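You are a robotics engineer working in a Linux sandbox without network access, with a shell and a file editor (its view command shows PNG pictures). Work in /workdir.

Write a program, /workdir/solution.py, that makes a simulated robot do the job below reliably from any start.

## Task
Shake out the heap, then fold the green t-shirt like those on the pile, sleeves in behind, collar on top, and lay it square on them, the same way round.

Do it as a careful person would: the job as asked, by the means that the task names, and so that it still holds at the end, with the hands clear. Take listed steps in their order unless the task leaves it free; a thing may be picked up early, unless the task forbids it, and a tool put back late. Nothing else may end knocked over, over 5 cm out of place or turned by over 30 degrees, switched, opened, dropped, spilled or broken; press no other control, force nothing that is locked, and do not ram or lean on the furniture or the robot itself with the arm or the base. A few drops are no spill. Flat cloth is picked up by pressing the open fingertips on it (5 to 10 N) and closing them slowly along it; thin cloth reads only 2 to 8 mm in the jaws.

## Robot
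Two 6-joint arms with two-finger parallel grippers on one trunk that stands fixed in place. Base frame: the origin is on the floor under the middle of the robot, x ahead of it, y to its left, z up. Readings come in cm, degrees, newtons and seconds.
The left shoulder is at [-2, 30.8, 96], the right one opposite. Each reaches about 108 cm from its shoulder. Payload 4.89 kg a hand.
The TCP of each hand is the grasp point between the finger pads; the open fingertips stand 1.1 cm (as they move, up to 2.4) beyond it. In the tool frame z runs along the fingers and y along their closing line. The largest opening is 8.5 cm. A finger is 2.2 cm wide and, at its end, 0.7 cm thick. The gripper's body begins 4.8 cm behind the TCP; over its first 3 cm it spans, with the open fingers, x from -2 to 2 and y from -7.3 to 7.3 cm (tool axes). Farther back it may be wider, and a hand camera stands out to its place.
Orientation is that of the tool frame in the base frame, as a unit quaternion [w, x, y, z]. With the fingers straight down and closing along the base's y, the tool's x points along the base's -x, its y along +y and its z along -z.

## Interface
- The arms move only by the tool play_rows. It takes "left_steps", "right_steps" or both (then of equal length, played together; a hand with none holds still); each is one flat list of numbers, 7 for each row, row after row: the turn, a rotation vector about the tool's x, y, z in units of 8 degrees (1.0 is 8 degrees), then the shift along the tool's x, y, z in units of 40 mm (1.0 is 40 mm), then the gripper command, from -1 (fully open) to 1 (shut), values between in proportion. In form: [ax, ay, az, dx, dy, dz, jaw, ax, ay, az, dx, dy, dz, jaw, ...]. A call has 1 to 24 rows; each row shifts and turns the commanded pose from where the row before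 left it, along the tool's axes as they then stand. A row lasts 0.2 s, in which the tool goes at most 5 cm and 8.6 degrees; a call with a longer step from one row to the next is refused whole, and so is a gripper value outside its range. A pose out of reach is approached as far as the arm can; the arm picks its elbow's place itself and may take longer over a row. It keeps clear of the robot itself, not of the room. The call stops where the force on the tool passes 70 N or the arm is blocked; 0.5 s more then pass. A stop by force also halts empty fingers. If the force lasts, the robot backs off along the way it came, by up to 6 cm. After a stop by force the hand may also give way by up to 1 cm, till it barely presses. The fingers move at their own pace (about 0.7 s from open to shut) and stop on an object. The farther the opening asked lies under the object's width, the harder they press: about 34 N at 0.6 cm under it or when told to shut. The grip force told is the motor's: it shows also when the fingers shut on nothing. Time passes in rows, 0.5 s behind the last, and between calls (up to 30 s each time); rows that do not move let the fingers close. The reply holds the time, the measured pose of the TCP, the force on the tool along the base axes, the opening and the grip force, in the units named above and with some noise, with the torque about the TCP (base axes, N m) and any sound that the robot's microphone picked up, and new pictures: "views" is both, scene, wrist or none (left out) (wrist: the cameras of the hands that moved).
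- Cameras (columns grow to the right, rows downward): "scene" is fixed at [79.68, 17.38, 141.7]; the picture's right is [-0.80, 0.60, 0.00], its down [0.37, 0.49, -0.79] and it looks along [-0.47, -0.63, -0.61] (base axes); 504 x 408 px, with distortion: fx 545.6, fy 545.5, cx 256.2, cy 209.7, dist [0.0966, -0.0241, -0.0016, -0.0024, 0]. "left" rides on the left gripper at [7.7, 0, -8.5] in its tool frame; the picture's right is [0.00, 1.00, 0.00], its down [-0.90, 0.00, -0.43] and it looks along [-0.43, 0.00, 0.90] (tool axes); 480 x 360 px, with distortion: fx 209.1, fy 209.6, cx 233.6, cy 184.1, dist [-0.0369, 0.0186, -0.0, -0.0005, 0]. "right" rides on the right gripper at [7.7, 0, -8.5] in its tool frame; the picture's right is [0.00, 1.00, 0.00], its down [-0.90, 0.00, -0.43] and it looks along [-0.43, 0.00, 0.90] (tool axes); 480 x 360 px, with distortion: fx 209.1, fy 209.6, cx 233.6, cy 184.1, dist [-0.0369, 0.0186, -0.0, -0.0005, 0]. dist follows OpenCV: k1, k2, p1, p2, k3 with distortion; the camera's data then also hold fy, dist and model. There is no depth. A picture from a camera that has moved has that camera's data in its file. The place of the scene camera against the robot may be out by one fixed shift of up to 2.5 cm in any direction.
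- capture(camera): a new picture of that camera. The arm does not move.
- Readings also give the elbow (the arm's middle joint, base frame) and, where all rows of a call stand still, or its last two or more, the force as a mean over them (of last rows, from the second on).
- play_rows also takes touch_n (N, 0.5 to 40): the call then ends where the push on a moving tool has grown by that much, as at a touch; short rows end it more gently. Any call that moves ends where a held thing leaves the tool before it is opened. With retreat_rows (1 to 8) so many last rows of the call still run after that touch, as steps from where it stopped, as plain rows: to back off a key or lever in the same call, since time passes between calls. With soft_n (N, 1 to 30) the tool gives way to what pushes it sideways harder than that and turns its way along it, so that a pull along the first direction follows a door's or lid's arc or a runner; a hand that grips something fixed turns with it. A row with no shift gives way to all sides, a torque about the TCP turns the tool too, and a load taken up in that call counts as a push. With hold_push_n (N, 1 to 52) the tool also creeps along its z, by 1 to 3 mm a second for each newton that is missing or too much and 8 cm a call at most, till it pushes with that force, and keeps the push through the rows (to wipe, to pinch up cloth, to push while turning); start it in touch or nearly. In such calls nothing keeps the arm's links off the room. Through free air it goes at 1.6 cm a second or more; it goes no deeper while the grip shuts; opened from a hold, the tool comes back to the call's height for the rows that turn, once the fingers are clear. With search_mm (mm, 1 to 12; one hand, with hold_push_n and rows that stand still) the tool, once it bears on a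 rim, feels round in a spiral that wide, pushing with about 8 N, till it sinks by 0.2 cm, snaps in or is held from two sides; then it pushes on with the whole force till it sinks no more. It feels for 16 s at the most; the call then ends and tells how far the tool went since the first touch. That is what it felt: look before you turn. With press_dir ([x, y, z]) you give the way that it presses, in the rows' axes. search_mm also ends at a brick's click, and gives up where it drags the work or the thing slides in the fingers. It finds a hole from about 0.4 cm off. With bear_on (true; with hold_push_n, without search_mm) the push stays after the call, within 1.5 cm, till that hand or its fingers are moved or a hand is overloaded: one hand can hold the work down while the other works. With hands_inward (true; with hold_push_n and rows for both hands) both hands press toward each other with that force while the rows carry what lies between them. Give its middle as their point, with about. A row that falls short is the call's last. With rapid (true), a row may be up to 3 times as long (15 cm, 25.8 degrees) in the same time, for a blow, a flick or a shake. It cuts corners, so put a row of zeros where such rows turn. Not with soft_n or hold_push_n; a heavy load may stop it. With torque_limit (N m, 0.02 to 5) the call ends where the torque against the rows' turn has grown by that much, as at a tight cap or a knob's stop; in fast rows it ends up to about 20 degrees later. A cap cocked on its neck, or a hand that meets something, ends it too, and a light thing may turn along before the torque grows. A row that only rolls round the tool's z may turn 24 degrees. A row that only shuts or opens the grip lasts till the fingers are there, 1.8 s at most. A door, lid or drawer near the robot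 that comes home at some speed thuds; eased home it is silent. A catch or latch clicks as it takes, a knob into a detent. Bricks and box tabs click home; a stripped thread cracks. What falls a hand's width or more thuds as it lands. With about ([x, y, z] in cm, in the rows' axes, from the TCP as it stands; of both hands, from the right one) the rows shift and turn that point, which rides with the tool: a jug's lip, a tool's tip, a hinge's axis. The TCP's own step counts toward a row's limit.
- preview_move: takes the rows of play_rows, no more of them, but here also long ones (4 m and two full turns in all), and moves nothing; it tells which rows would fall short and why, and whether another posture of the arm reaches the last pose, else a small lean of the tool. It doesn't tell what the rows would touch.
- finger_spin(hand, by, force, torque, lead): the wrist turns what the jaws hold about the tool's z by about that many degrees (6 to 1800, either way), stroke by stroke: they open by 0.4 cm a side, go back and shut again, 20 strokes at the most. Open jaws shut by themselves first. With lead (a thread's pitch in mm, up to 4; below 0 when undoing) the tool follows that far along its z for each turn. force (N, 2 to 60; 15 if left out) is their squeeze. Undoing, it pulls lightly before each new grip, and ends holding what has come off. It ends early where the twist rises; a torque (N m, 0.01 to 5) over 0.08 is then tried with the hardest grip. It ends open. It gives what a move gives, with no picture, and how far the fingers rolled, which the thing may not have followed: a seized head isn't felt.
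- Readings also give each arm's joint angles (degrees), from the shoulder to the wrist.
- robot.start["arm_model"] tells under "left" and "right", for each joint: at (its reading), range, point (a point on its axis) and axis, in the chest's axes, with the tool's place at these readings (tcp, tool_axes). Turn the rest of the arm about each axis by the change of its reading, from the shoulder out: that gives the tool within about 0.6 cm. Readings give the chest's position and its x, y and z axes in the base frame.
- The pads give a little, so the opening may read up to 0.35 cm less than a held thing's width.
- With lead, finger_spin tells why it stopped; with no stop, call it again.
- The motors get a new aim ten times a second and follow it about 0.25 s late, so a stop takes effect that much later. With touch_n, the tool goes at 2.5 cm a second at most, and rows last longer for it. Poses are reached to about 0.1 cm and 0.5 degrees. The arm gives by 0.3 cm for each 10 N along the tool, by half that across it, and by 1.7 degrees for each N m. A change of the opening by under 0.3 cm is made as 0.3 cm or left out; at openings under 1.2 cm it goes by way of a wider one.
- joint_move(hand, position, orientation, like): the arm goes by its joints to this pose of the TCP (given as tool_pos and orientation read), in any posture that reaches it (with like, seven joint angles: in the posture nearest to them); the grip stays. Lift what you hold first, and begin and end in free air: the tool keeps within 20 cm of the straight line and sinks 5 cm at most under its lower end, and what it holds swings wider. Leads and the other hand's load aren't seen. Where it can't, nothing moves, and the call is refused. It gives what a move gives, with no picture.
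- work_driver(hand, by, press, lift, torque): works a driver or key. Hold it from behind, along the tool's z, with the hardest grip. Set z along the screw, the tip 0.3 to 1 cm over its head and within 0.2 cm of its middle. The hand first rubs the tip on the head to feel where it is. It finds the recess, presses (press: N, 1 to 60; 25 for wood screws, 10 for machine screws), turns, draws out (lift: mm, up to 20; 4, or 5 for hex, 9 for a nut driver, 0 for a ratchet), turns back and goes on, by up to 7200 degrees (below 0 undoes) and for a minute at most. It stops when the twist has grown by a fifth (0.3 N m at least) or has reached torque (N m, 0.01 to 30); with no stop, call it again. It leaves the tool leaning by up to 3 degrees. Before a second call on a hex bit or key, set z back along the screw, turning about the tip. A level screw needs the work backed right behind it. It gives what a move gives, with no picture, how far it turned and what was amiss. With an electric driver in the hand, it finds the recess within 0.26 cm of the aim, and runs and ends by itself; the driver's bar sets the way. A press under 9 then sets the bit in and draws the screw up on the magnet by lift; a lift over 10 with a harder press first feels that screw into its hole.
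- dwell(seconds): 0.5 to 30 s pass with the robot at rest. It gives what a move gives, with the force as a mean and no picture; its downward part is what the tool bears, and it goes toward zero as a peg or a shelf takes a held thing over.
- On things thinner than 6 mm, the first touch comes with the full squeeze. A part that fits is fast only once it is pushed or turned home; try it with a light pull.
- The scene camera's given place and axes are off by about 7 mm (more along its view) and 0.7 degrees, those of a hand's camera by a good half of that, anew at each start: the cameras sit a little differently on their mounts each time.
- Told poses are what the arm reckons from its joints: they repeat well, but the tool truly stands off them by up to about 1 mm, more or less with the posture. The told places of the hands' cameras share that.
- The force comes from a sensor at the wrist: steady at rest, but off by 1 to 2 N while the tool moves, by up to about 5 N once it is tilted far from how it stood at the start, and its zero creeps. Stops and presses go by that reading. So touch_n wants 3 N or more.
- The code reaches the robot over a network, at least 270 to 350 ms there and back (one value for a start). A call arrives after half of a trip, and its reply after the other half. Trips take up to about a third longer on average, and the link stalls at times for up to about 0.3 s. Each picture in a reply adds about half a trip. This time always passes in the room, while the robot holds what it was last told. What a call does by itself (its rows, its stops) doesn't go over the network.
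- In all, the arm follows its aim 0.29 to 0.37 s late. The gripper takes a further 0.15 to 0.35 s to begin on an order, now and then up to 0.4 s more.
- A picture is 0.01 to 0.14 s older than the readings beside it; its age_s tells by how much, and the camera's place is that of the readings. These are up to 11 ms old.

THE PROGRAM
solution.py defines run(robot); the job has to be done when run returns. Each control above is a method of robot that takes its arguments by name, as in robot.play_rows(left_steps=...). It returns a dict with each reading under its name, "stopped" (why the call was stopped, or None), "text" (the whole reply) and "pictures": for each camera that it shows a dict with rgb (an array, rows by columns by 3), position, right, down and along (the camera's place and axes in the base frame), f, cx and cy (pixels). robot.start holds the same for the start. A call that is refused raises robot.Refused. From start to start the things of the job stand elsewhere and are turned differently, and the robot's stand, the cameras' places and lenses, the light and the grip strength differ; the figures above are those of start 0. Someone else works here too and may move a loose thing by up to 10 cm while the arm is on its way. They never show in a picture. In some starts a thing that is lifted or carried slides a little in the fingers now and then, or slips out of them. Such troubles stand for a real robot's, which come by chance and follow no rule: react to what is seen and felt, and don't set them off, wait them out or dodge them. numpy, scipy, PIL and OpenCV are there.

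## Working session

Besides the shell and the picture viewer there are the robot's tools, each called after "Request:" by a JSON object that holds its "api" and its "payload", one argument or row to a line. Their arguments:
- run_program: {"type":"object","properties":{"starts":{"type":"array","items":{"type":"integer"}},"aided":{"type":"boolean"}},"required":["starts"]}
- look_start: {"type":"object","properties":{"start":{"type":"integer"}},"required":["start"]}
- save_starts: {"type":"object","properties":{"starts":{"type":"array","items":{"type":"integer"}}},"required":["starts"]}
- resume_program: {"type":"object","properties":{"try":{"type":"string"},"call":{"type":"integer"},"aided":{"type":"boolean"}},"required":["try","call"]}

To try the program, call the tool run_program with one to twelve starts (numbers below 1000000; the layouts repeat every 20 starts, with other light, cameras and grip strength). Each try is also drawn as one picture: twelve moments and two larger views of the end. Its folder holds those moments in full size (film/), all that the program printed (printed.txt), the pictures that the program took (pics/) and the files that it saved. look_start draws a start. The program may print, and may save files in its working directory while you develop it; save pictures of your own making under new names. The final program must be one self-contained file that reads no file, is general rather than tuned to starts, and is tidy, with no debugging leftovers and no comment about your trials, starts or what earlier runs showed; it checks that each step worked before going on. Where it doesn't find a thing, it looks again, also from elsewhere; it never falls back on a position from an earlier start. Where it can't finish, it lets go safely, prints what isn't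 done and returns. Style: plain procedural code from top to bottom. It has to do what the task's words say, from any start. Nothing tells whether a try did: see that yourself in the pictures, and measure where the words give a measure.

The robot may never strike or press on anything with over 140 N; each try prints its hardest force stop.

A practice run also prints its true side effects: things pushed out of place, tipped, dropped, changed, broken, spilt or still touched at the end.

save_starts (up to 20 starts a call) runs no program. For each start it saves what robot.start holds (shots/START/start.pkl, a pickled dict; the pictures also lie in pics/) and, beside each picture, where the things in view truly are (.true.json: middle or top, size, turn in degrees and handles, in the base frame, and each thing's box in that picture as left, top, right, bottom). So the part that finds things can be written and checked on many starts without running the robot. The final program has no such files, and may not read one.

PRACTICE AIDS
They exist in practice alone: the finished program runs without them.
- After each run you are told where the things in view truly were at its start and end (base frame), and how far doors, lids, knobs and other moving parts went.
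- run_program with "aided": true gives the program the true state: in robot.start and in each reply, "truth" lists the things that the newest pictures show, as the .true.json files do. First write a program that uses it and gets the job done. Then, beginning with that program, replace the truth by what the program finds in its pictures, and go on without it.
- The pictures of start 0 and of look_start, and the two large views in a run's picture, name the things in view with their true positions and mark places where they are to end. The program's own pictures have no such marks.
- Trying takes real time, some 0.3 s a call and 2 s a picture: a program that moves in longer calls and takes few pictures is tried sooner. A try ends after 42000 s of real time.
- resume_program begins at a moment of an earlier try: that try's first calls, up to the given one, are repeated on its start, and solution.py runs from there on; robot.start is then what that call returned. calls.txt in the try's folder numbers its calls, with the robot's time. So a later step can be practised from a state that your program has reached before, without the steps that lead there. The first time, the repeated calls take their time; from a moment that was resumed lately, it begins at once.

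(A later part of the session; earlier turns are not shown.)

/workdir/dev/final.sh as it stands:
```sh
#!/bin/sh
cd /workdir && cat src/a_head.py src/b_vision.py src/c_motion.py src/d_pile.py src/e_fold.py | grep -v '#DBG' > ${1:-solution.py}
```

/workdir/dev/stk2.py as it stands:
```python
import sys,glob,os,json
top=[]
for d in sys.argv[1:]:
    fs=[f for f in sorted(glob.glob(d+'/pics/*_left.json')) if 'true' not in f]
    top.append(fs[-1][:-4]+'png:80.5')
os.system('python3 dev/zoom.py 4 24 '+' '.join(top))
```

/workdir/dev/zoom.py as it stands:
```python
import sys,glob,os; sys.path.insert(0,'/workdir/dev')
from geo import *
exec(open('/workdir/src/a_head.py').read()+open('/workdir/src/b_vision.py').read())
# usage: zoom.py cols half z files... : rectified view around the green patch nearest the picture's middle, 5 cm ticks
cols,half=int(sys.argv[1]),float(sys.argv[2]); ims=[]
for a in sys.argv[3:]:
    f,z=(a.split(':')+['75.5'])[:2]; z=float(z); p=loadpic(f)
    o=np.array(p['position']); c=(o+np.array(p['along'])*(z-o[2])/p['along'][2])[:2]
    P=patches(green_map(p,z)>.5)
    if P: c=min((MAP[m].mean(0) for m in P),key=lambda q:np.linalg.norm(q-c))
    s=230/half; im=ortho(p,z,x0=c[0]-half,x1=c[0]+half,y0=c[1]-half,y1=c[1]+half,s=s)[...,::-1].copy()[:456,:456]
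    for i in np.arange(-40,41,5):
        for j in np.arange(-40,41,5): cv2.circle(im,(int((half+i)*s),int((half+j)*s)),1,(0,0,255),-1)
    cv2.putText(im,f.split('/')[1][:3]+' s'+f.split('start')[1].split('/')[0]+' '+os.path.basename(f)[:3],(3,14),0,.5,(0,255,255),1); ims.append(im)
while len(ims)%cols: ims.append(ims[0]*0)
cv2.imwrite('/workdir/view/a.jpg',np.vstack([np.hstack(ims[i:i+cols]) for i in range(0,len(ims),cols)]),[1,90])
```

```bash
cd /workdir; dev/final.sh /tmp/clean2.py; diff old/clean_027.py /tmp/clean2.py
```

```text
382,385c382,386
<         if now['reading']['stopped']:
<             if 'touch_n' in options:
<                 return
<             raise Mishap(now['reading']['stopped'])
---
>         stopped = now['reading']['stopped']
>         if stopped and 'touch_n' in options:
>             return
>         if stopped and 'other arm' not in stopped:    # an arm that keeps clear of the other may be near enough
>             raise Mishap(stopped)
448c449
<                           for back in (12, 3.3)]
---
>                           for back in (8, 3.3)]
508c509
<         height = max(halfway[2] - room['table'], 30)
---
>         height = max(min(halfway[2], position[2]) - room['table'], 20)
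596c597
<     reach = np.abs(fingers - 5 * headings - complex(*ARM_BASE['left'][:2]))
---
>     reach, upright = (np.abs(fingers - back * headings - complex(*ARM_BASE['left'][:2])) for back in (5, 1.4))
600c601,602
<     possible = possible & (reach > max(35 - 3 * slack, 31)) & (reach < min(86 + 2.5 * slack, 90))
---
>     possible = possible & (reach > max(35 - 3 * slack, 31)) & (reach < 86 + 4 * slack)
>     possible &= np.minimum(reach, upright) < min(86 + 2.5 * slack, 90.7)
635,639c637,644
<     spin = 180 * (np.abs(wrap(headings - [bearing('left', xy) for xy in places])).max() > 155)
< 
<     def finger(k, back, height):
<         return (point(places[k] - back * toward(headings[k]), room['table'] + height),
<                 tool(headings[k] + spin, 10, headings[k]))
---
>     bearings = np.array([bearing('left', xy) for xy in places])
>     yaws = wrap(headings + 180 * (np.abs(wrap(headings - bearings)).max() > 155), bearings)
>     half_yaws = (yaws + bearings) / 2    # by way of these the wrist does not roll against its stop
> 
>     def finger(k, back, height):    # the hand leans back from the pile as far as the arm reaches
>         position = point(places[k] - back * toward(headings[k]), room['table'] + height)
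>         options = np.array([tool(yaws[k], lean, headings[k]) for lean in (10, 5, 0, -5)])
>         return position, options[np.argmin(np.maximum(posture('left', position, options)[1], 79))]
641,642c646,647
<     start = finger(0, 3.5, 0)[0]
<     move(opening=OPEN, left=[place('left', start, 26, headings[0] + spin), finger(0, 3.5, 14), finger(0, 3.5, 8.5)])
---
>     above = [place('left', finger(0, 3.5, 0)[0], 30, half_yaws[0]), eased('left', *finger(0, 3.5, 14))]
>     move(opening=OPEN, left=above + [finger(0, 3.5, 8.5)])
645c650
<         move(left=[finger(0, 3.5, 14), place('left', start, 30, headings[0] + spin)])
---
>         move(left=above[::-1])
648c653
<     move(left=[finger(-1, 3, 2.7), finger(-1, 3, 14), place('left', places[-1], 30, headings[-1] + spin)])
---
>     move(left=[finger(-1, 3, 2.7), eased('left', *finger(-1, 3, 14)), place('left', places[-1], 30, half_yaws[-1])])
672a678,682
> def cramped():
>     """Whether the table begins so far to the left that the right hand reaches either the shirt or the pile."""
>     return room['right_edge'] > 4
> 
> 
675c685
<     return max(room['right_edge'] + 2, -31)
---
>     return np.clip(room['right_edge'] + 2, -31, 6)
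680c690,692
<     y = max(hem_line() + 55, 37)
---
>     if cramped():
>         return np.array([max(room['near_edge'] + 14, 48), max(room['right_edge'] + 32, 45), -90])
>     y = max(hem_line() + 54, 41)
682c694
<     return np.array([max(room['near_edge'] + 17, np.clip(x, 44, 52)), y, -90])
---
>     return np.array([max(room['near_edge'] + 17, np.clip(x, 48, 52)), y, -90])
687c699
<     if not slide_pile((work_pose()[0], hem_line() + 90, -90), (3, 2.5, 8)):
---
>     if not slide_pile((work_pose()[0], min(hem_line() + 90, 94), -90), (3, 2.5, 8)):
732c744
<     top = np.array([62, max(hem_line() + 26, 5)])
---
>     top = np.array([62, np.clip(room['right_edge'] + 28, 5, 40)])
759c771,772
<     start, end = (pose('left')[0] + pose('right')[0]) / 2, point((52, hem_line() + 22), room['table'] + 58)
---
>     start = (pose('left')[0] + pose('right')[0]) / 2
>     end = np.array([52, max(hem_line() + 22, room['right_edge'] + 17), room['table'] + 58])
851a865,871
> def fold_pose():
>     """Where the cross fold is to lie: its middle and the angle from the right hand to the left."""
>     if cramped():
>         return np.array([72, room['right_edge'] + 24]), 114
>     return np.array([max(room['near_edge'] + 22.5, 55), max(hem_line() + 32, 19)]), 175
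> 
> 
856c876
<     down = -SHIRT_LENGTH / 2 - 0.7
---
>     down = -SHIRT_LENGTH / 2 - 0.9
864c884
<     fold, last = np.array([max(room['near_edge'] + 22.5, 55), max(hem_line() + 33, 15)]), 175
---
>     fold, last = fold_pose()
885c905
<     if abs(length - room['size'][0]) > 2.5 or abs(wrap(angle + 90)) > 15:
---
>     if abs(length + 0.3 - room['size'][0]) > 2.6 or abs(wrap(angle - fold_pose()[1] - 95)) > 15:
901c921,922
<     """Pinch the half-folded shirt through all layers at both ends of the line on which its near side is to fold."""
---
>     """Pinch the half-folded shirt through all layers at both ends of the line on which its near side is to fold.
>     Gives how far the middle between the hands lies from the shirt's middle, toward the collar."""
903a925
>     hem = min(-3.5, SHIRT_LENGTH - 2 * length - 2.4) - (2.5 if cramped() else 0)
906,907c928,929
<         down = min(-3, SHIRT_LENGTH - 2 * length - 1.9) - 1.5 * attempt
<         spots = ends_of(*line_between(fold, neck + frame(angle) @ (down, 0.5 - half_width - 1.8 * attempt)))
---
>         shoulder = neck + frame(angle) @ (hem - 2.2 * attempt, 0.5 - half_width - 1.5 * attempt)
>         spots = ends_of(*line_between(fold, shoulder))
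910c932
<             return
---
>             return length / 2 + 0.3 + (held_line()[0] - neck) @ toward(angle)
915,918c937,940
< def fold_sides(neck, angle, length):
<     """Lift the half-folded shirt by one side's fold line, so that this side hangs behind, and lay it
<     on the pile in a Z, so that the other side ends up behind too."""
<     pinch_fold_line(neck, angle, length)
---
> def lay_in_z(end, last, base, turn, ahead):
>     """Lift the shirt by the line between the hands, going so far ahead, so that one side hangs behind. Lay it down
>     in a Z, so that the other side ends up behind too. The line is to end with its middle at a place, at the last
>     angle and on a base that high; the Z turns that far from it."""
920,928c942
<     pile, base = room['pile'], room['pile_top'] - room['table']
<     along = length / 2 + 0.3 + (start - neck) @ toward(angle)
<     inset = room['size'][1] / 2 - 3.1
<     turn = room['size'][1] / 2 + inset + 1.4
<     away, last, leans = toward(first - 90), pile['angle'] + 180, (15, 15)
< 
<     def over_pile(out, height, tilt=0):
<         shift = along + height * np.sin(np.radians(tilt)), out - inset
<         return pile['middle'] + frame(pile['angle']) @ shift, last + tilt, base + height
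---
>     away, leans = ahead * toward(first - 90), (15, 15)
930,931c944,947
<     carry([(start + 5 * away, first, 13), (start + 14 * away, first, 36)], half, 3.5, leans)
<     room['loaded'] = True
---
>     def station(out, height, tilt=0):
>         return end - frame(last) @ (height * np.sin(np.radians(tilt)), out), last + tilt, base + height
> 
>     carry([(start + 0.25 * away, first, 13), (start + 0.7 * away, first, 36)], half, 3.5, leans)
933c949,952
<     carry([(start + 20 * away, first, base + 56), over_pile(2 * turn - 51, 56, TILT)], half, 3.5, leans, TILT)
---
>     raised, (over, heading, top) = start + away, station(2 * turn - 51, 56, TILT)
>     shares = np.linspace(0, 1, 2 + int(abs(heading - first) / 25))
>     carry([(raised + (over - raised) * share, first + (heading - first) * share, top) for share in shares],
>           half, 3.5, leans, TILT)
935,937c954,989
<     carry([over_pile(2 * turn + 1.9 - height, height, TILT) for height in (46, 36, turn + 3)], half, 2.5, leans, TILT)
<     carry([over_pile(turn + 1.9, turn)], half, 2.5, leans)
<     carry([over_pile(turn - 6.1, turn - 1), over_pile(6, 8), over_pile(0, 4.3)], half, 2.5, leans)
---
>     carry([station(2 * turn + 1.9 - height, height, TILT) for height in (46, 36, turn + 3)], half, 2.5, leans, TILT)
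>     carry([station(turn + 1.9, turn)], half, 2.5, leans)
>     carry([station(turn - 6.1, turn - 1), station(6, 8), station(0, 4.3)], half, 2.5, leans)
> 
> 
> def set_aside():
>     """Lay the held shirt down out of the pile's way. Only the right hand keeps its hold."""
>     hold = np.array([work_pose()[0] + 22, room['right_edge'] + 10])
>     lay_in_z(hold + held_line()[2] * toward(55), 55, 0, 23, 20)
>     room['shirt'], room['clear'] = pose('left')[0][:2], work_pose()[1] - 21
>     release(['left'], drift=7)
> 
> 
> def take_up():
>     """Pinch the shirt that was set aside with the left hand again, at the end of its folded edge."""
>     hold = pose('right')[0][:2]
>     _, angle, half = line_between(room['shirt'], hold)
>     mask, _ = shirt_patch(look('left', room['shirt'], 42))
>     if mask is None:
>         raise Mishap('the shirt is no longer where it was')
>     edge = span(mask, hold, angle, 1, 2 * half - 3)[1]
>     end = span(mask, hold, angle, 0, edge - 5)[1]
>     if abs(end - 2.2 - 2 * half) > 4 or abs(edge - 3) > 4:
>         raise Mishap('the shirt does not lie as it was set aside')
>     spot = hold + frame(angle) @ (end - 2.2, edge - 1.7)
>     move(left=[place('left', spot, 30, -90)])
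>     pinch({'left': (spot, angle + 180)}, 5.5)
> 
> 
> def fold_sides(along):
>     """Lay the shirt on the pile with both its sides behind. The hands' middle is that far along from its own."""
>     pile, half_width = room['pile'], room['size'][1] / 2
>     inset = half_width - 3.1
>     room['loaded'] = True
>     lay_in_z(pile['middle'] + frame(pile['angle']) @ (along, -inset), pile['angle'] + 180,
>              room['pile_top'] - room['table'], half_width + inset + 1.4, 8 if cramped() else 20)
963a1016,1017
>     if cramped():
>         start, end = np.add([(90, 20), (93, 32)] if hand == 'left' else [(66, 12), (76, 12)], (0, room['right_edge']))
972c1026
<     if now[hand] == SHUT or pose(hand)[0][2] < room['table'] + 20:
---
>     if now[hand] == SHUT or pose(hand)[0][2] < room['table'] + 12:
1000a1055,1056
>             if room['clear'] > room['pile']['middle'][1] - 12:    # it lies beside the pile's way
>                 room['clear'] = room['right_edge']
1022,1023c1078,1086
<     bring_pile()
<     fold_sides(*fold_line)
---
>     if cramped():
>         along = pinch_fold_line(*fold_line)
>         set_aside()
>         bring_pile()
>         take_up()
>     else:
>         bring_pile()
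>         along = pinch_fold_line(*fold_line)
>     fold_sides(along)
```

```bash
cd /workdir; python3 - <<'E'
def sub(f,a,b):
    s=open(f).read(); assert s.count(a)==1,(f,a,s.count(a)); open(f,'w').write(s.replace(a,b))
sub('src/e_fold.py','"""Whether the table begins so far to the left that the right hand reaches either the shirt or the pile."""','"""Whether the right hand reaches too little of the table for the shirt and the pile to lie there together."""')
E
dev/final.sh; cp solution.py old/clean_036.py; rm -rf old/src_036; cp -r src old/src_036; awk 'length>120' solution.py
python3 - <<'E'
import ast,builtins,dis,types
src=open('/workdir/solution.py').read(); g={}; code=compile(src,'s','exec'); exec(code,g); used=set()
def walk(c):
    for i in dis.get_instructions(c):
        if i.opname in('LOAD_GLOBAL','LOAD_NAME'):
            used.add(i.argval)
            if i.argval not in g and not hasattr(builtins,i.argval): print('undefined',i.argval,c.co_name)
    for k in c.co_consts:
        if isinstance(k,types.CodeType): walk(k)
walk(code); print('unused',[n for n in g if n not in used and not n.startswith('__')])
E
```

```text
unused ['run']
```

Request:
{"api": "run_program", "payload": {
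  "starts": [1700,1724,1747,1772,1794,1815,1837,1859,1863,1897,1913,1925]
}}

```text
start 1700: the program ran to its end; ended at 391 s after 127 calls; force stops 0; side effects: none; picture: runs/036_start1700/film.png
truly, at the start (base frame, cm): green t-shirt middle [56.3, -37.7, 78.1], its own corners (two of the hem, then the upper outer ends) [[69.4, -39.4, 74.3], [54.5, -39.9, 74.2], [67.2, -28.4, 74.2], [64.0, -45.4, 74.1]], the middle of its top edge [43.7, -33.6, 74.7], 13% lying open; folded green t-shirt middle [50.5, 28.8, 77.8], turned -78.0 degrees; folded green t-shirt middle [50.8, 29.2, 75.9], turned -79.0 degrees
truly, at the end (base frame, cm): green t-shirt middle [48.1, 27.8, 80.1], its own corners (two of the hem, then the upper outer ends) [[60.0, 31.8, 79.0], [60.8, 25.1, 79.6], [52.9, 30.9, 79.9], [56.8, 25.3, 78.9]], the middle of its top edge [65.7, 31.4, 79.0], 28% lying open

start 1724: the program ran to its end; ended at 376 s after 126 calls; force stops 0; side effects: none; picture: runs/036_start1724/film.png
truly, at the start (base frame, cm): green t-shirt middle [71.1, -4.3, 78.1], its own corners (two of the hem, then the upper outer ends) [[84.3, -4.0, 74.3], [69.6, -6.8, 74.2], [80.4, 6.6, 74.2], [79.8, -10.7, 74.1]], the middle of its top edge [58.0, -2.2, 74.8], 13% lying open; folded green t-shirt middle [56.2, 52.7, 77.8], turned -94.0 degrees; folded green t-shirt middle [56.5, 53.1, 75.9], turned -96.0 degrees
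truly, at the end (base frame, cm): green t-shirt middle [53.3, 53.8, 80.0], its own corners (two of the hem, then the upper outer ends) [[66.2, 53.7, 79.0], [64.6, 46.9, 79.4], [58.8, 58.2, 80.0], [59.5, 48.1, 78.9]], the middle of its top edge [71.2, 52.1, 79.0], 28% lying open; folded green t-shirt middle [54.9, 53.9, 77.8], turned -94.0 degrees; folded green t-shirt middle [55.2, 54.3, 75.9], turned -96.0 degrees; shirt board middle [55.4, 54.1, 74.4], turned -95.0 degrees

start 1747: the program ran to its end; ended at 347 s after 115 calls; force stops 0; side effects: none; picture: runs/036_start1747/film.png
truly, at the start (base frame, cm): green t-shirt middle [61.6, 6.7, 78.1], its own corners (two of the hem, then the upper outer ends) [[74.7, 8.5, 74.3], [60.4, 4.0, 74.2], [69.7, 18.5, 74.2], [71.1, 1.3, 74.1]], the middle of its top edge [48.4, 7.2, 74.8], 13% lying open
truly, at the end (base frame, cm): green t-shirt middle [49.2, 62.8, 80.3], its own corners (two of the hem, then the upper outer ends) [[60.9, 61.5, 79.0], [61.7, 57.8, 80.2], [55.9, 67.8, 79.8], [53.7, 57.7, 78.9]], the middle of its top edge [67.8, 63.8, 79.0], 27% lying open; folded green t-shirt middle [51.9, 63.0, 77.8], turned -90.0 degrees; folded green t-shirt middle [52.2, 63.4, 75.9], turned -91.0 degrees; shirt board middle [52.4, 63.2, 74.4], turned -91.0 degrees

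start 1772: the program ran to its end; ended at 376 s after 122 calls; force stops 0; side effects: none; picture: runs/036_start1772/film.png
truly, at the start (base frame, cm): green t-shirt middle [62.9, -19.6, 78.1], its own corners (two of the hem, then the upper outer ends) [[76.1, -20.1, 74.3], [61.3, -22.0, 74.2], [73.0, -9.4, 74.1], [71.2, -26.6, 74.1]], the middle of its top edge [50.0, -16.6, 74.8], 13% lying open; folded green t-shirt middle [59.1, 38.8, 77.8], turned -73.0 degrees; folded green t-shirt middle [59.3, 39.3, 75.9], turned -74.0 degrees; shirt board middle [59.6, 39.2, 74.4], turned -73.0 degrees
truly, at the end (base frame, cm): green t-shirt middle [58.3, 37.2, 80.2], its own corners (two of the hem, then the upper outer ends) [[70.1, 40.3, 79.0], [73.6, 35.3, 80.1], [60.9, 45.2, 79.8], [65.0, 34.4, 78.9]], the middle of its top edge [75.4, 42.5, 79.0], 27% lying open

start 1794: the program ran to its end; ended at 376 s after 121 calls; force stops 0; side effects: none; picture: runs/036_start1794/film.png
truly, at the start (base frame, cm): green t-shirt middle [59.5, -4.2, 78.1], its own corners (two of the hem, then the upper outer ends) [[72.5, -6.7, 74.3], [57.5, -6.3, 74.2], [71.0, 4.3, 74.1], [66.7, -12.4, 74.1]], the middle of its top edge [47.2, 0.7, 74.8], 13% lying open
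truly, at the end (base frame, cm): green t-shirt middle [43.8, 47.5, 80.1], its own corners (two of the hem, then the upper outer ends) [[56.0, 45.6, 79.0], [55.2, 42.1, 79.8], [47.9, 50.7, 79.9], [49.2, 41.5, 78.9]], the middle of its top edge [62.1, 45.4, 79.0], 28% lying open; folded green t-shirt middle [45.3, 47.3, 77.8], turned -97.0 degrees; folded green t-shirt middle [45.6, 47.6, 75.9], turned -99.0 degrees; shirt board middle [45.8, 47.4, 74.4], turned -98.0 degrees

start 1815: the program ran to its end; ended at 382 s after 123 calls; force stops 0; side effects: none; picture: runs/036_start1815/film.png
truly, at the start (base frame, cm): green t-shirt middle [63.3, 7.2, 78.1], its own corners (two of the hem, then the upper outer ends) [[76.2, 4.9, 74.3], [61.3, 5.0, 74.2], [74.5, 16.0, 74.2], [70.6, -0.8, 74.1]], the middle of its top edge [50.8, 11.8, 74.8], 13% lying open
truly, at the end (base frame, cm): green t-shirt middle [55.3, 66.5, 80.1], its own corners (two of the hem, then the upper outer ends) [[68.4, 73.7, 79.0], [68.0, 62.6, 80.1], [58.9, 71.9, 80.3], [63.3, 63.9, 78.9]], the middle of its top edge [71.9, 73.5, 79.0], 28% lying open; folded green t-shirt middle [57.0, 67.0, 77.8], turned -69.0 degrees; folded green t-shirt middle [57.2, 67.5, 75.9], turned -71.0 degrees; shirt board middle [57.4, 67.4, 74.4], turned -70.0 degrees

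start 1837: the program ran to its end; ended at 845 s after 316 calls; force stops 0; side effects: none; picture: runs/036_start1837/film.png
truly, at the start (base frame, cm): green t-shirt middle [76.6, 36.8, 78.1], its own corners (two of the hem, then the upper outer ends) [[88.6, 31.4, 74.3], [74.1, 35.2, 74.2], [89.6, 42.6, 74.2], [81.7, 27.3, 74.1]], the middle of its top edge [65.6, 44.3, 74.8], 13% lying open
truly, at the end (base frame, cm): green t-shirt middle [57.5, 98.8, 80.2], its own corners (two of the hem, then the upper outer ends) [[70.4, 97.6, 79.0], [69.8, 93.4, 79.0], [64.0, 101.8, 79.9], [57.2, 93.8, 78.9]], the middle of its top edge [75.6, 97.8, 79.0], 27% lying open
The shirt is not folded neatly on the pile: the fingers closed on nothing.

start 1859: the program ran to its end; ended at 372 s after 121 calls; force stops 0; side effects: none; picture: runs/036_start1859/film.png
truly, at the start (base frame, cm): green t-shirt middle [58.2, -0.6, 78.1], its own corners (two of the hem, then the upper outer ends) [[71.1, 2.3, 74.3], [57.2, -3.4, 74.2], [65.3, 11.8, 74.2], [68.0, -5.2, 74.1]], the middle of its top edge [45.0, -1.1, 74.8], 13% lying open
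truly, at the end (base frame, cm): green t-shirt middle [43.6, 64.4, 80.0], its own corners (two of the hem, then the upper outer ends) [[58.0, 65.0, 79.0], [59.8, 60.8, 79.0], [46.3, 68.7, 79.9], [50.1, 60.7, 78.9]], the middle of its top edge [60.9, 65.3, 79.0], 28% lying open; folded green t-shirt middle [44.3, 64.2, 77.8], turned -83.0 degrees; folded green t-shirt middle [44.6, 64.6, 75.9], turned -85.0 degrees; shirt board middle [44.8, 64.5, 74.4], turned -84.0 degrees

start 1863: the program ran to its end; ended at 386 s after 124 calls; force stops 0; side effects: none; picture: runs/036_start1863/film.png
truly, at the start (base frame, cm): green t-shirt middle [56.8, 19.2, 78.1], its own corners (two of the hem, then the upper outer ends) [[68.8, 13.8, 74.3], [54.3, 17.6, 74.2], [69.8, 25.0, 74.1], [61.9, 9.7, 74.1]], the middle of its top edge [45.8, 26.8, 74.8], 13% lying open
truly, at the end (base frame, cm): green t-shirt middle [47.8, 78.4, 80.1], its own corners (two of the hem, then the upper outer ends) [[63.2, 87.3, 79.0], [57.3, 74.3, 80.6], [52.6, 80.5, 80.1], [55.5, 76.6, 78.9]], the middle of its top edge [63.8, 80.0, 79.0], 28% lying open; folded green t-shirt middle [48.6, 78.4, 77.8], turned -82.0 degrees; folded green t-shirt middle [48.9, 78.8, 75.9], turned -84.0 degrees; shirt board middle [49.1, 78.6, 74.4], turned -83.0 degrees

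start 1897: the program ran to its end; ended at 417 s after 133 calls; force stops 0; side effects: none; picture: runs/036_start1897/film.png
truly, at the start (base frame, cm): green t-shirt middle [76.6, 36.8, 78.1], its own corners (two of the hem, then the upper outer ends) [[88.6, 31.4, 74.3], [74.1, 35.2, 74.2], [89.6, 42.6, 74.2], [81.7, 27.3, 74.1]], the middle of its top edge [65.6, 44.3, 74.8], 13% lying open
truly, at the end (base frame, cm): green t-shirt middle [58.4, 98.6, 80.0], its own corners (two of the hem, then the upper outer ends) [[72.3, 97.5, 79.0], [65.6, 87.7, 80.6], [62.2, 102.0, 79.8], [63.8, 93.2, 78.9]], the middle of its top edge [76.6, 95.6, 79.0], 29% lying open

start 1913: the program ran to its end; ended at 396 s after 121 calls; force stops 0; side effects: none; picture: runs/036_start1913/film.png
truly, at the start (base frame, cm): green t-shirt middle [78.5, -20.5, 78.1], its own corners (two of the hem, then the upper outer ends) [[91.1, -24.3, 74.3], [76.3, -22.4, 74.2], [90.8, -13.1, 74.2], [84.8, -29.3, 74.1]], the middle of its top edge [66.7, -14.4, 74.8], 13% lying open
truly, at the end (base frame, cm): green t-shirt middle [64.8, 43.7, 80.0], its own corners (two of the hem, then the upper outer ends) [[77.2, 47.3, 79.0], [78.3, 41.2, 79.2], [69.0, 49.8, 79.8], [72.5, 40.0, 78.9]], the middle of its top edge [82.2, 48.8, 79.0], 28% lying open

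start 1925: the program ran to its end; ended at 354 s after 116 calls; force stops 0; side effects: none; picture: runs/036_start1925/film.png
truly, at the start (base frame, cm): green t-shirt middle [55.5, -36.8, 78.1], its own corners (two of the hem, then the upper outer ends) [[68.7, -36.5, 74.3], [54.0, -39.3, 74.2], [64.9, -26.0, 74.2], [64.2, -43.2, 74.1]], the middle of its top edge [42.4, -34.6, 74.8], 13% lying open; folded green t-shirt middle [49.9, 24.9, 77.8], turned -97.0 degrees; folded green t-shirt middle [50.2, 25.2, 75.9], turned -99.0 degrees; shirt board middle [50.4, 25.0, 74.4], turned -98.0 degrees
truly, at the end (base frame, cm): green t-shirt middle [48.2, 24.1, 80.2], its own corners (two of the hem, then the upper outer ends) [[60.5, 24.6, 79.0], [60.3, 17.5, 79.0], [53.7, 24.7, 80.2], [52.4, 19.0, 78.9]], the middle of its top edge [66.0, 22.0, 79.0], 28% lying open
```

```bash
cd /workdir && cmp solution.py old/clean_036.py && ls runs | tail -15 && python3 dev/stk2.py runs/036_* && cat dev/v10.py | head -60
```

```text
034_start1637
034_start1657
035_start1677
036_start1700
036_start1724
036_start1747
036_start1772
036_start1794
036_start1815
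036_start1837
036_start1859
036_start1863
036_start1897
036_start1913
036_start1925
import sys,glob,os,re,json,ast; sys.path.insert(0,'/workdir/dev')
from geo import *
exec(open('/workdir/src/a_head.py').read()+open('/workdir/src/b_vision.py').read())
np.set_printoptions(precision=1,suppress=True,linewidth=200,sign=' ')
R=[]
for d in sys.argv[1:]:
    fs=[f for f in sorted(glob.glob(d+'/pics/*_left.json')) if 'true' not in f]; H=[json.load(open(f))['position'][2]-74 for f in fs]
    ks=[k for k in range(len(fs)) if abs(H[k]-56)<.6]
    k=ks[-1]; top=78.8
    p=loadpic(fs[k-1][:-4]+'png'); o=np.array(p['position'][:2])
    m=min(patches(green_map(p,top-1)>.5),key=lambda m:np.linalg.norm(MAP[m].mean(0)-o)); b=box_of(m,-90); f=front_of(p,top,m)
    q=loadpic(fs[k][:-4]+'png'); z=top+2; s=patches((green_map(q,z-1)>.5)&within(b,15))[0]; g=front_of(q,z,s)
    def ed(m):
        lat=np.array([span(m,b['middle'],b['angle'],1,u) for u in (-13,-6,0,6,12)]); al=np.array([span(m,b['middle'],b['angle'],0,v) for v in (-11,0,11)])
        return np.concatenate([-lat[:,0],lat[:,1],-al[:,0],al[:,1]])
    e0,e1=ed(m),ed(s); n=(g[0]-f[0])@frame(b['angle']); r=np.concatenate([e1-e0,n]); R.append(r)
    print('%-14s'%d[5:],'near',r[:5],'far',r[5:10],'fold',r[10:13],'top',r[13:16],'neck',n,'pile w %.1f'%(e0[2]+e0[7]))
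for nm,r in (('mean',np.mean(R,0)),('sd',np.std(R,0)),('max',np.max(R,0))): print('%-14s'%nm,'near',r[:5],'far',r[5:10],'fold',r[10:13],'top',r[13:16],'neck',r[16:])
print('pile',e0)
```

View /workdir/view/a.jpg

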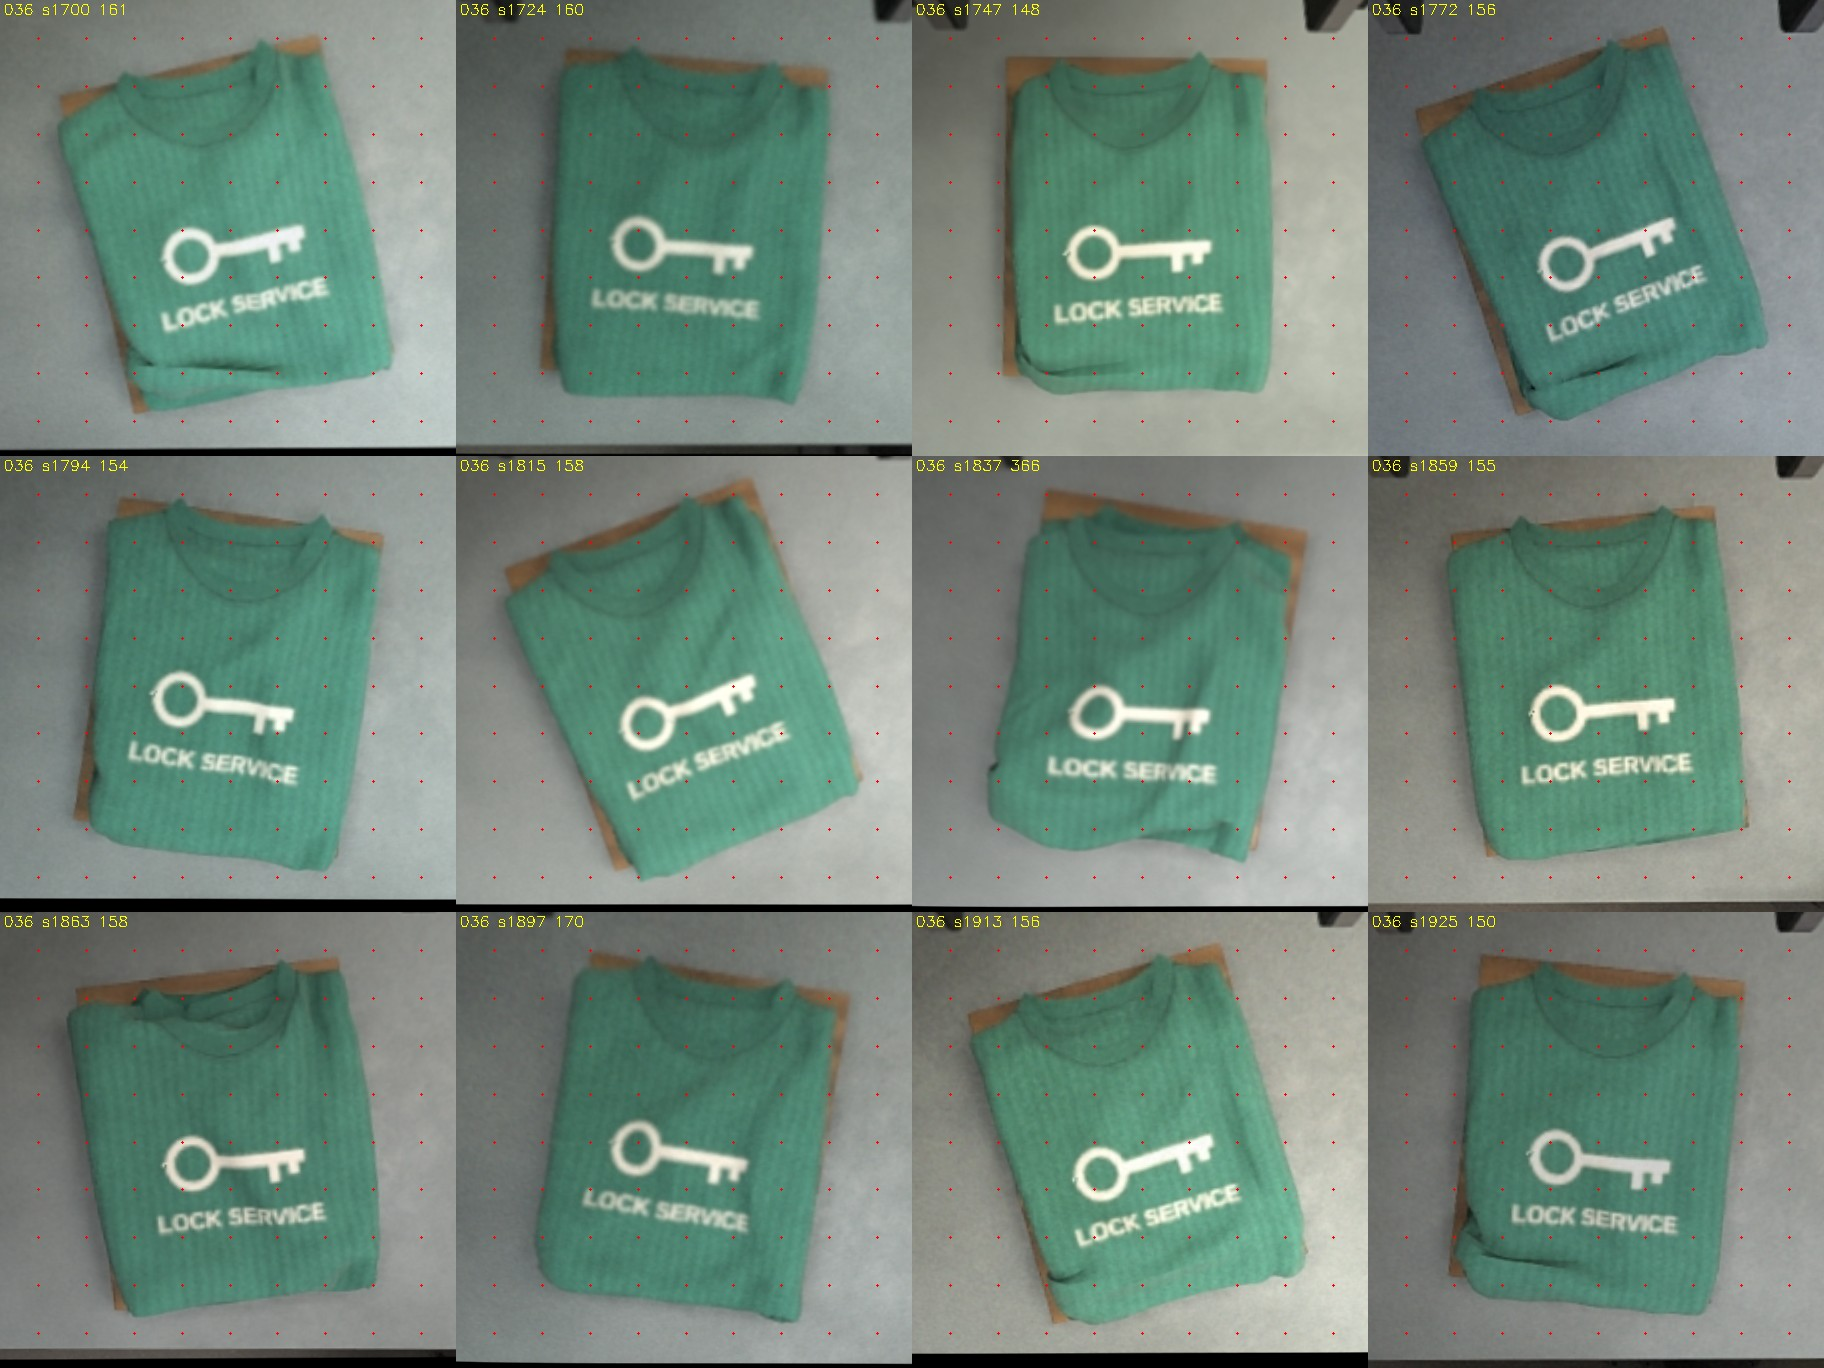

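```bash
cd /workdir && python3 dev/v10.py runs/036_* ; cat runs/036_start1837/printed.txt; tail -80 runs/036_start1837/calls.txt | cut -c1-200; ls runs/036_start1837/pics | grep png | tail -60
```

```text
036_start1700  near [ 0.   0.7  0.7  0.5 -0.1] far [-0.   0.   0.3  0.7  1. ] fold [ 0.5 -0.7 -0.7] top [ 0.5  0.2  1.2] neck [ 0.6 -0.8] pile w 27.5
036_start1724  near [ 0.3  1.   1.   0.7  0.5] far [-0.5  0.2  0.2  0.   0.2] fold [ 0.3  0.2  1.2] top [ 0.2  0.   1. ] neck [-0.1 -0.9] pile w 27.0
036_start1747  near [ 0.5  1.   0.7  0.5 -0.2] far [-0.5 -0.2 -0.2 -0.7 -0.7] fold [ 0.7  0.2  0.2] top [ 0.2 -0.5  0. ] neck [-0.4  0.6] pile w 26.8
036_start1772  near [ 0.   0.5  0.2  0.2 -0.2] far [-0.5 -0.7 -0.5  0.2  0.5] fold [ 0.3  0.   0.7] top [ 0.  -0.5 -0. ] neck [-0.3 -0.7] pile w 27.0
036_start1794  near [-0.2  0.2  0.2  0.2 -0. ] far [-0.7  0.3  0.5  0.5  0.7] fold [ 0.5  0.2  0.2] top [ 0.7  0.3  1.2] neck [ 0.3 -0. ] pile w 27.5
036_start1815  near [ 0.   0.5  0.  -0.3 -0.5] far [-0.7  0.5  0.8  1.   1. ] fold [-0.2  0.2  0.7] top [ 0.5 -0.2  0.3] neck [-0.4  0.7] pile w 27.0
The shirt is not folded neatly on the pile: the fingers closed on nothing.
237 646.1 s play_rows
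238 649.3 s play_rows
239 651.1 s play_rows
240 652.4 s play_rows
241 654.4 s play_rows
242 657.5 s play_rows
243 659.5 s play_rows
244 659.9 s capture
245 664.0 s play_rows
246 664.3 s capture
247 667.5 s play_rows
248 667.9 s capture
249 671.7 s play_rows
250 677.0 s play_rows
251 678.7 s play_rows
252 680.5 s play_rows
253 683.8 s play_rows
254 685.8 s play_rows
255 687.6 s play_rows
256 690.8 s play_rows
257 692.8 s play_rows
258 694.1 s play_rows
259 696.1 s play_rows
260 699.1 s play_rows
261 701.3 s play_rows
262 701.6 s capture
263 705.6 s play_rows
264 706.0 s capture
265 709.2 s play_rows
266 709.5 s capture
267 713.4 s play_rows
268 718.7 s play_rows
269 720.3 s play_rows
270 722.2 s play_rows
271 725.2 s play_rows
272 727.0 s play_rows
273 728.9 s play_rows
274 731.9 s play_rows
275 733.8 s play_rows
276 735.0 s play_rows
277 737.0 s play_rows
278 740.0 s play_rows
279 742.1 s play_rows
280 742.4 s capture
281 746.5 s play_rows
282 746.8 s capture
283 750.1 s play_rows
284 750.4 s capture
285 754.2 s play_rows
286 759.5 s play_rows
287 761.2 s play_rows
288 763.0 s play_rows
289 766.3 s play_rows
290 768.3 s play_rows
291 770.1 s play_rows
292 773.2 s play_rows
293 775.1 s play_rows
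294 776.4 s play_rows
295 778.5 s play_rows
296 781.5 s play_rows
297 785.3 s play_rows
298 789.2 s play_rows
299 793.0 s play_rows
300 795.8 s play_rows
301 798.4 s play_rows
302 798.7 s capture
303 803.3 s play_rows
304 807.2 s play_rows
305 813.1 s play_rows
306 816.5 s play_rows
307 820.1 s play_rows
308 823.8 s play_rows
309 824.1 s capture
310 828.0 s play_rows
311 831.9 s play_rows
312 835.6 s play_rows
313 838.4 s play_rows
314 841.0 s play_rows
315 841.4 s capture
316 845.1 s play_rows
000_left.png
000_right.png
000_scene.png
002_left.png
003_right.png
006_left.png
007_right.png
018_left.png
031_left.png
041_left.png
044_left.png
046_left.png
057_right.png
060_right.png
062_right.png
074_left.png
088_left.png
105_left.png
135_left.png
142_left.png
145_left.png
161_left.png
164_left.png
167_left.png
179_left.png
181_left.png
193_left.png
195_left.png
197_left.png
213_left.png
215_left.png
217_left.png
232_left.png
235_left.png
237_left.png
252_left.png
254_left.png
256_left.png
271_left.png
273_left.png
275_left.png
290_left.png
292_left.png
294_left.png
309_left.png
311_left.png
314_left.png
328_left.png
330_left.png
333_left.png
352_left.png
359_left.png
366_left.pngTraceback (most recent call last):
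  File "/workdir/dev/v10.py", line 12, in <module>
    q=loadpic(fs[k][:-4]+'png'); z=top+2; s=patches((green_map(q,z-1)>.5)&within(b,15))[0]; g=front_of(q,z,s)
                                            ~~~~~~~~~~~~~~~~~~~~~~~~~~~~~~~~~~~~~~~~~~~^^^
IndexError: list index out of range
```

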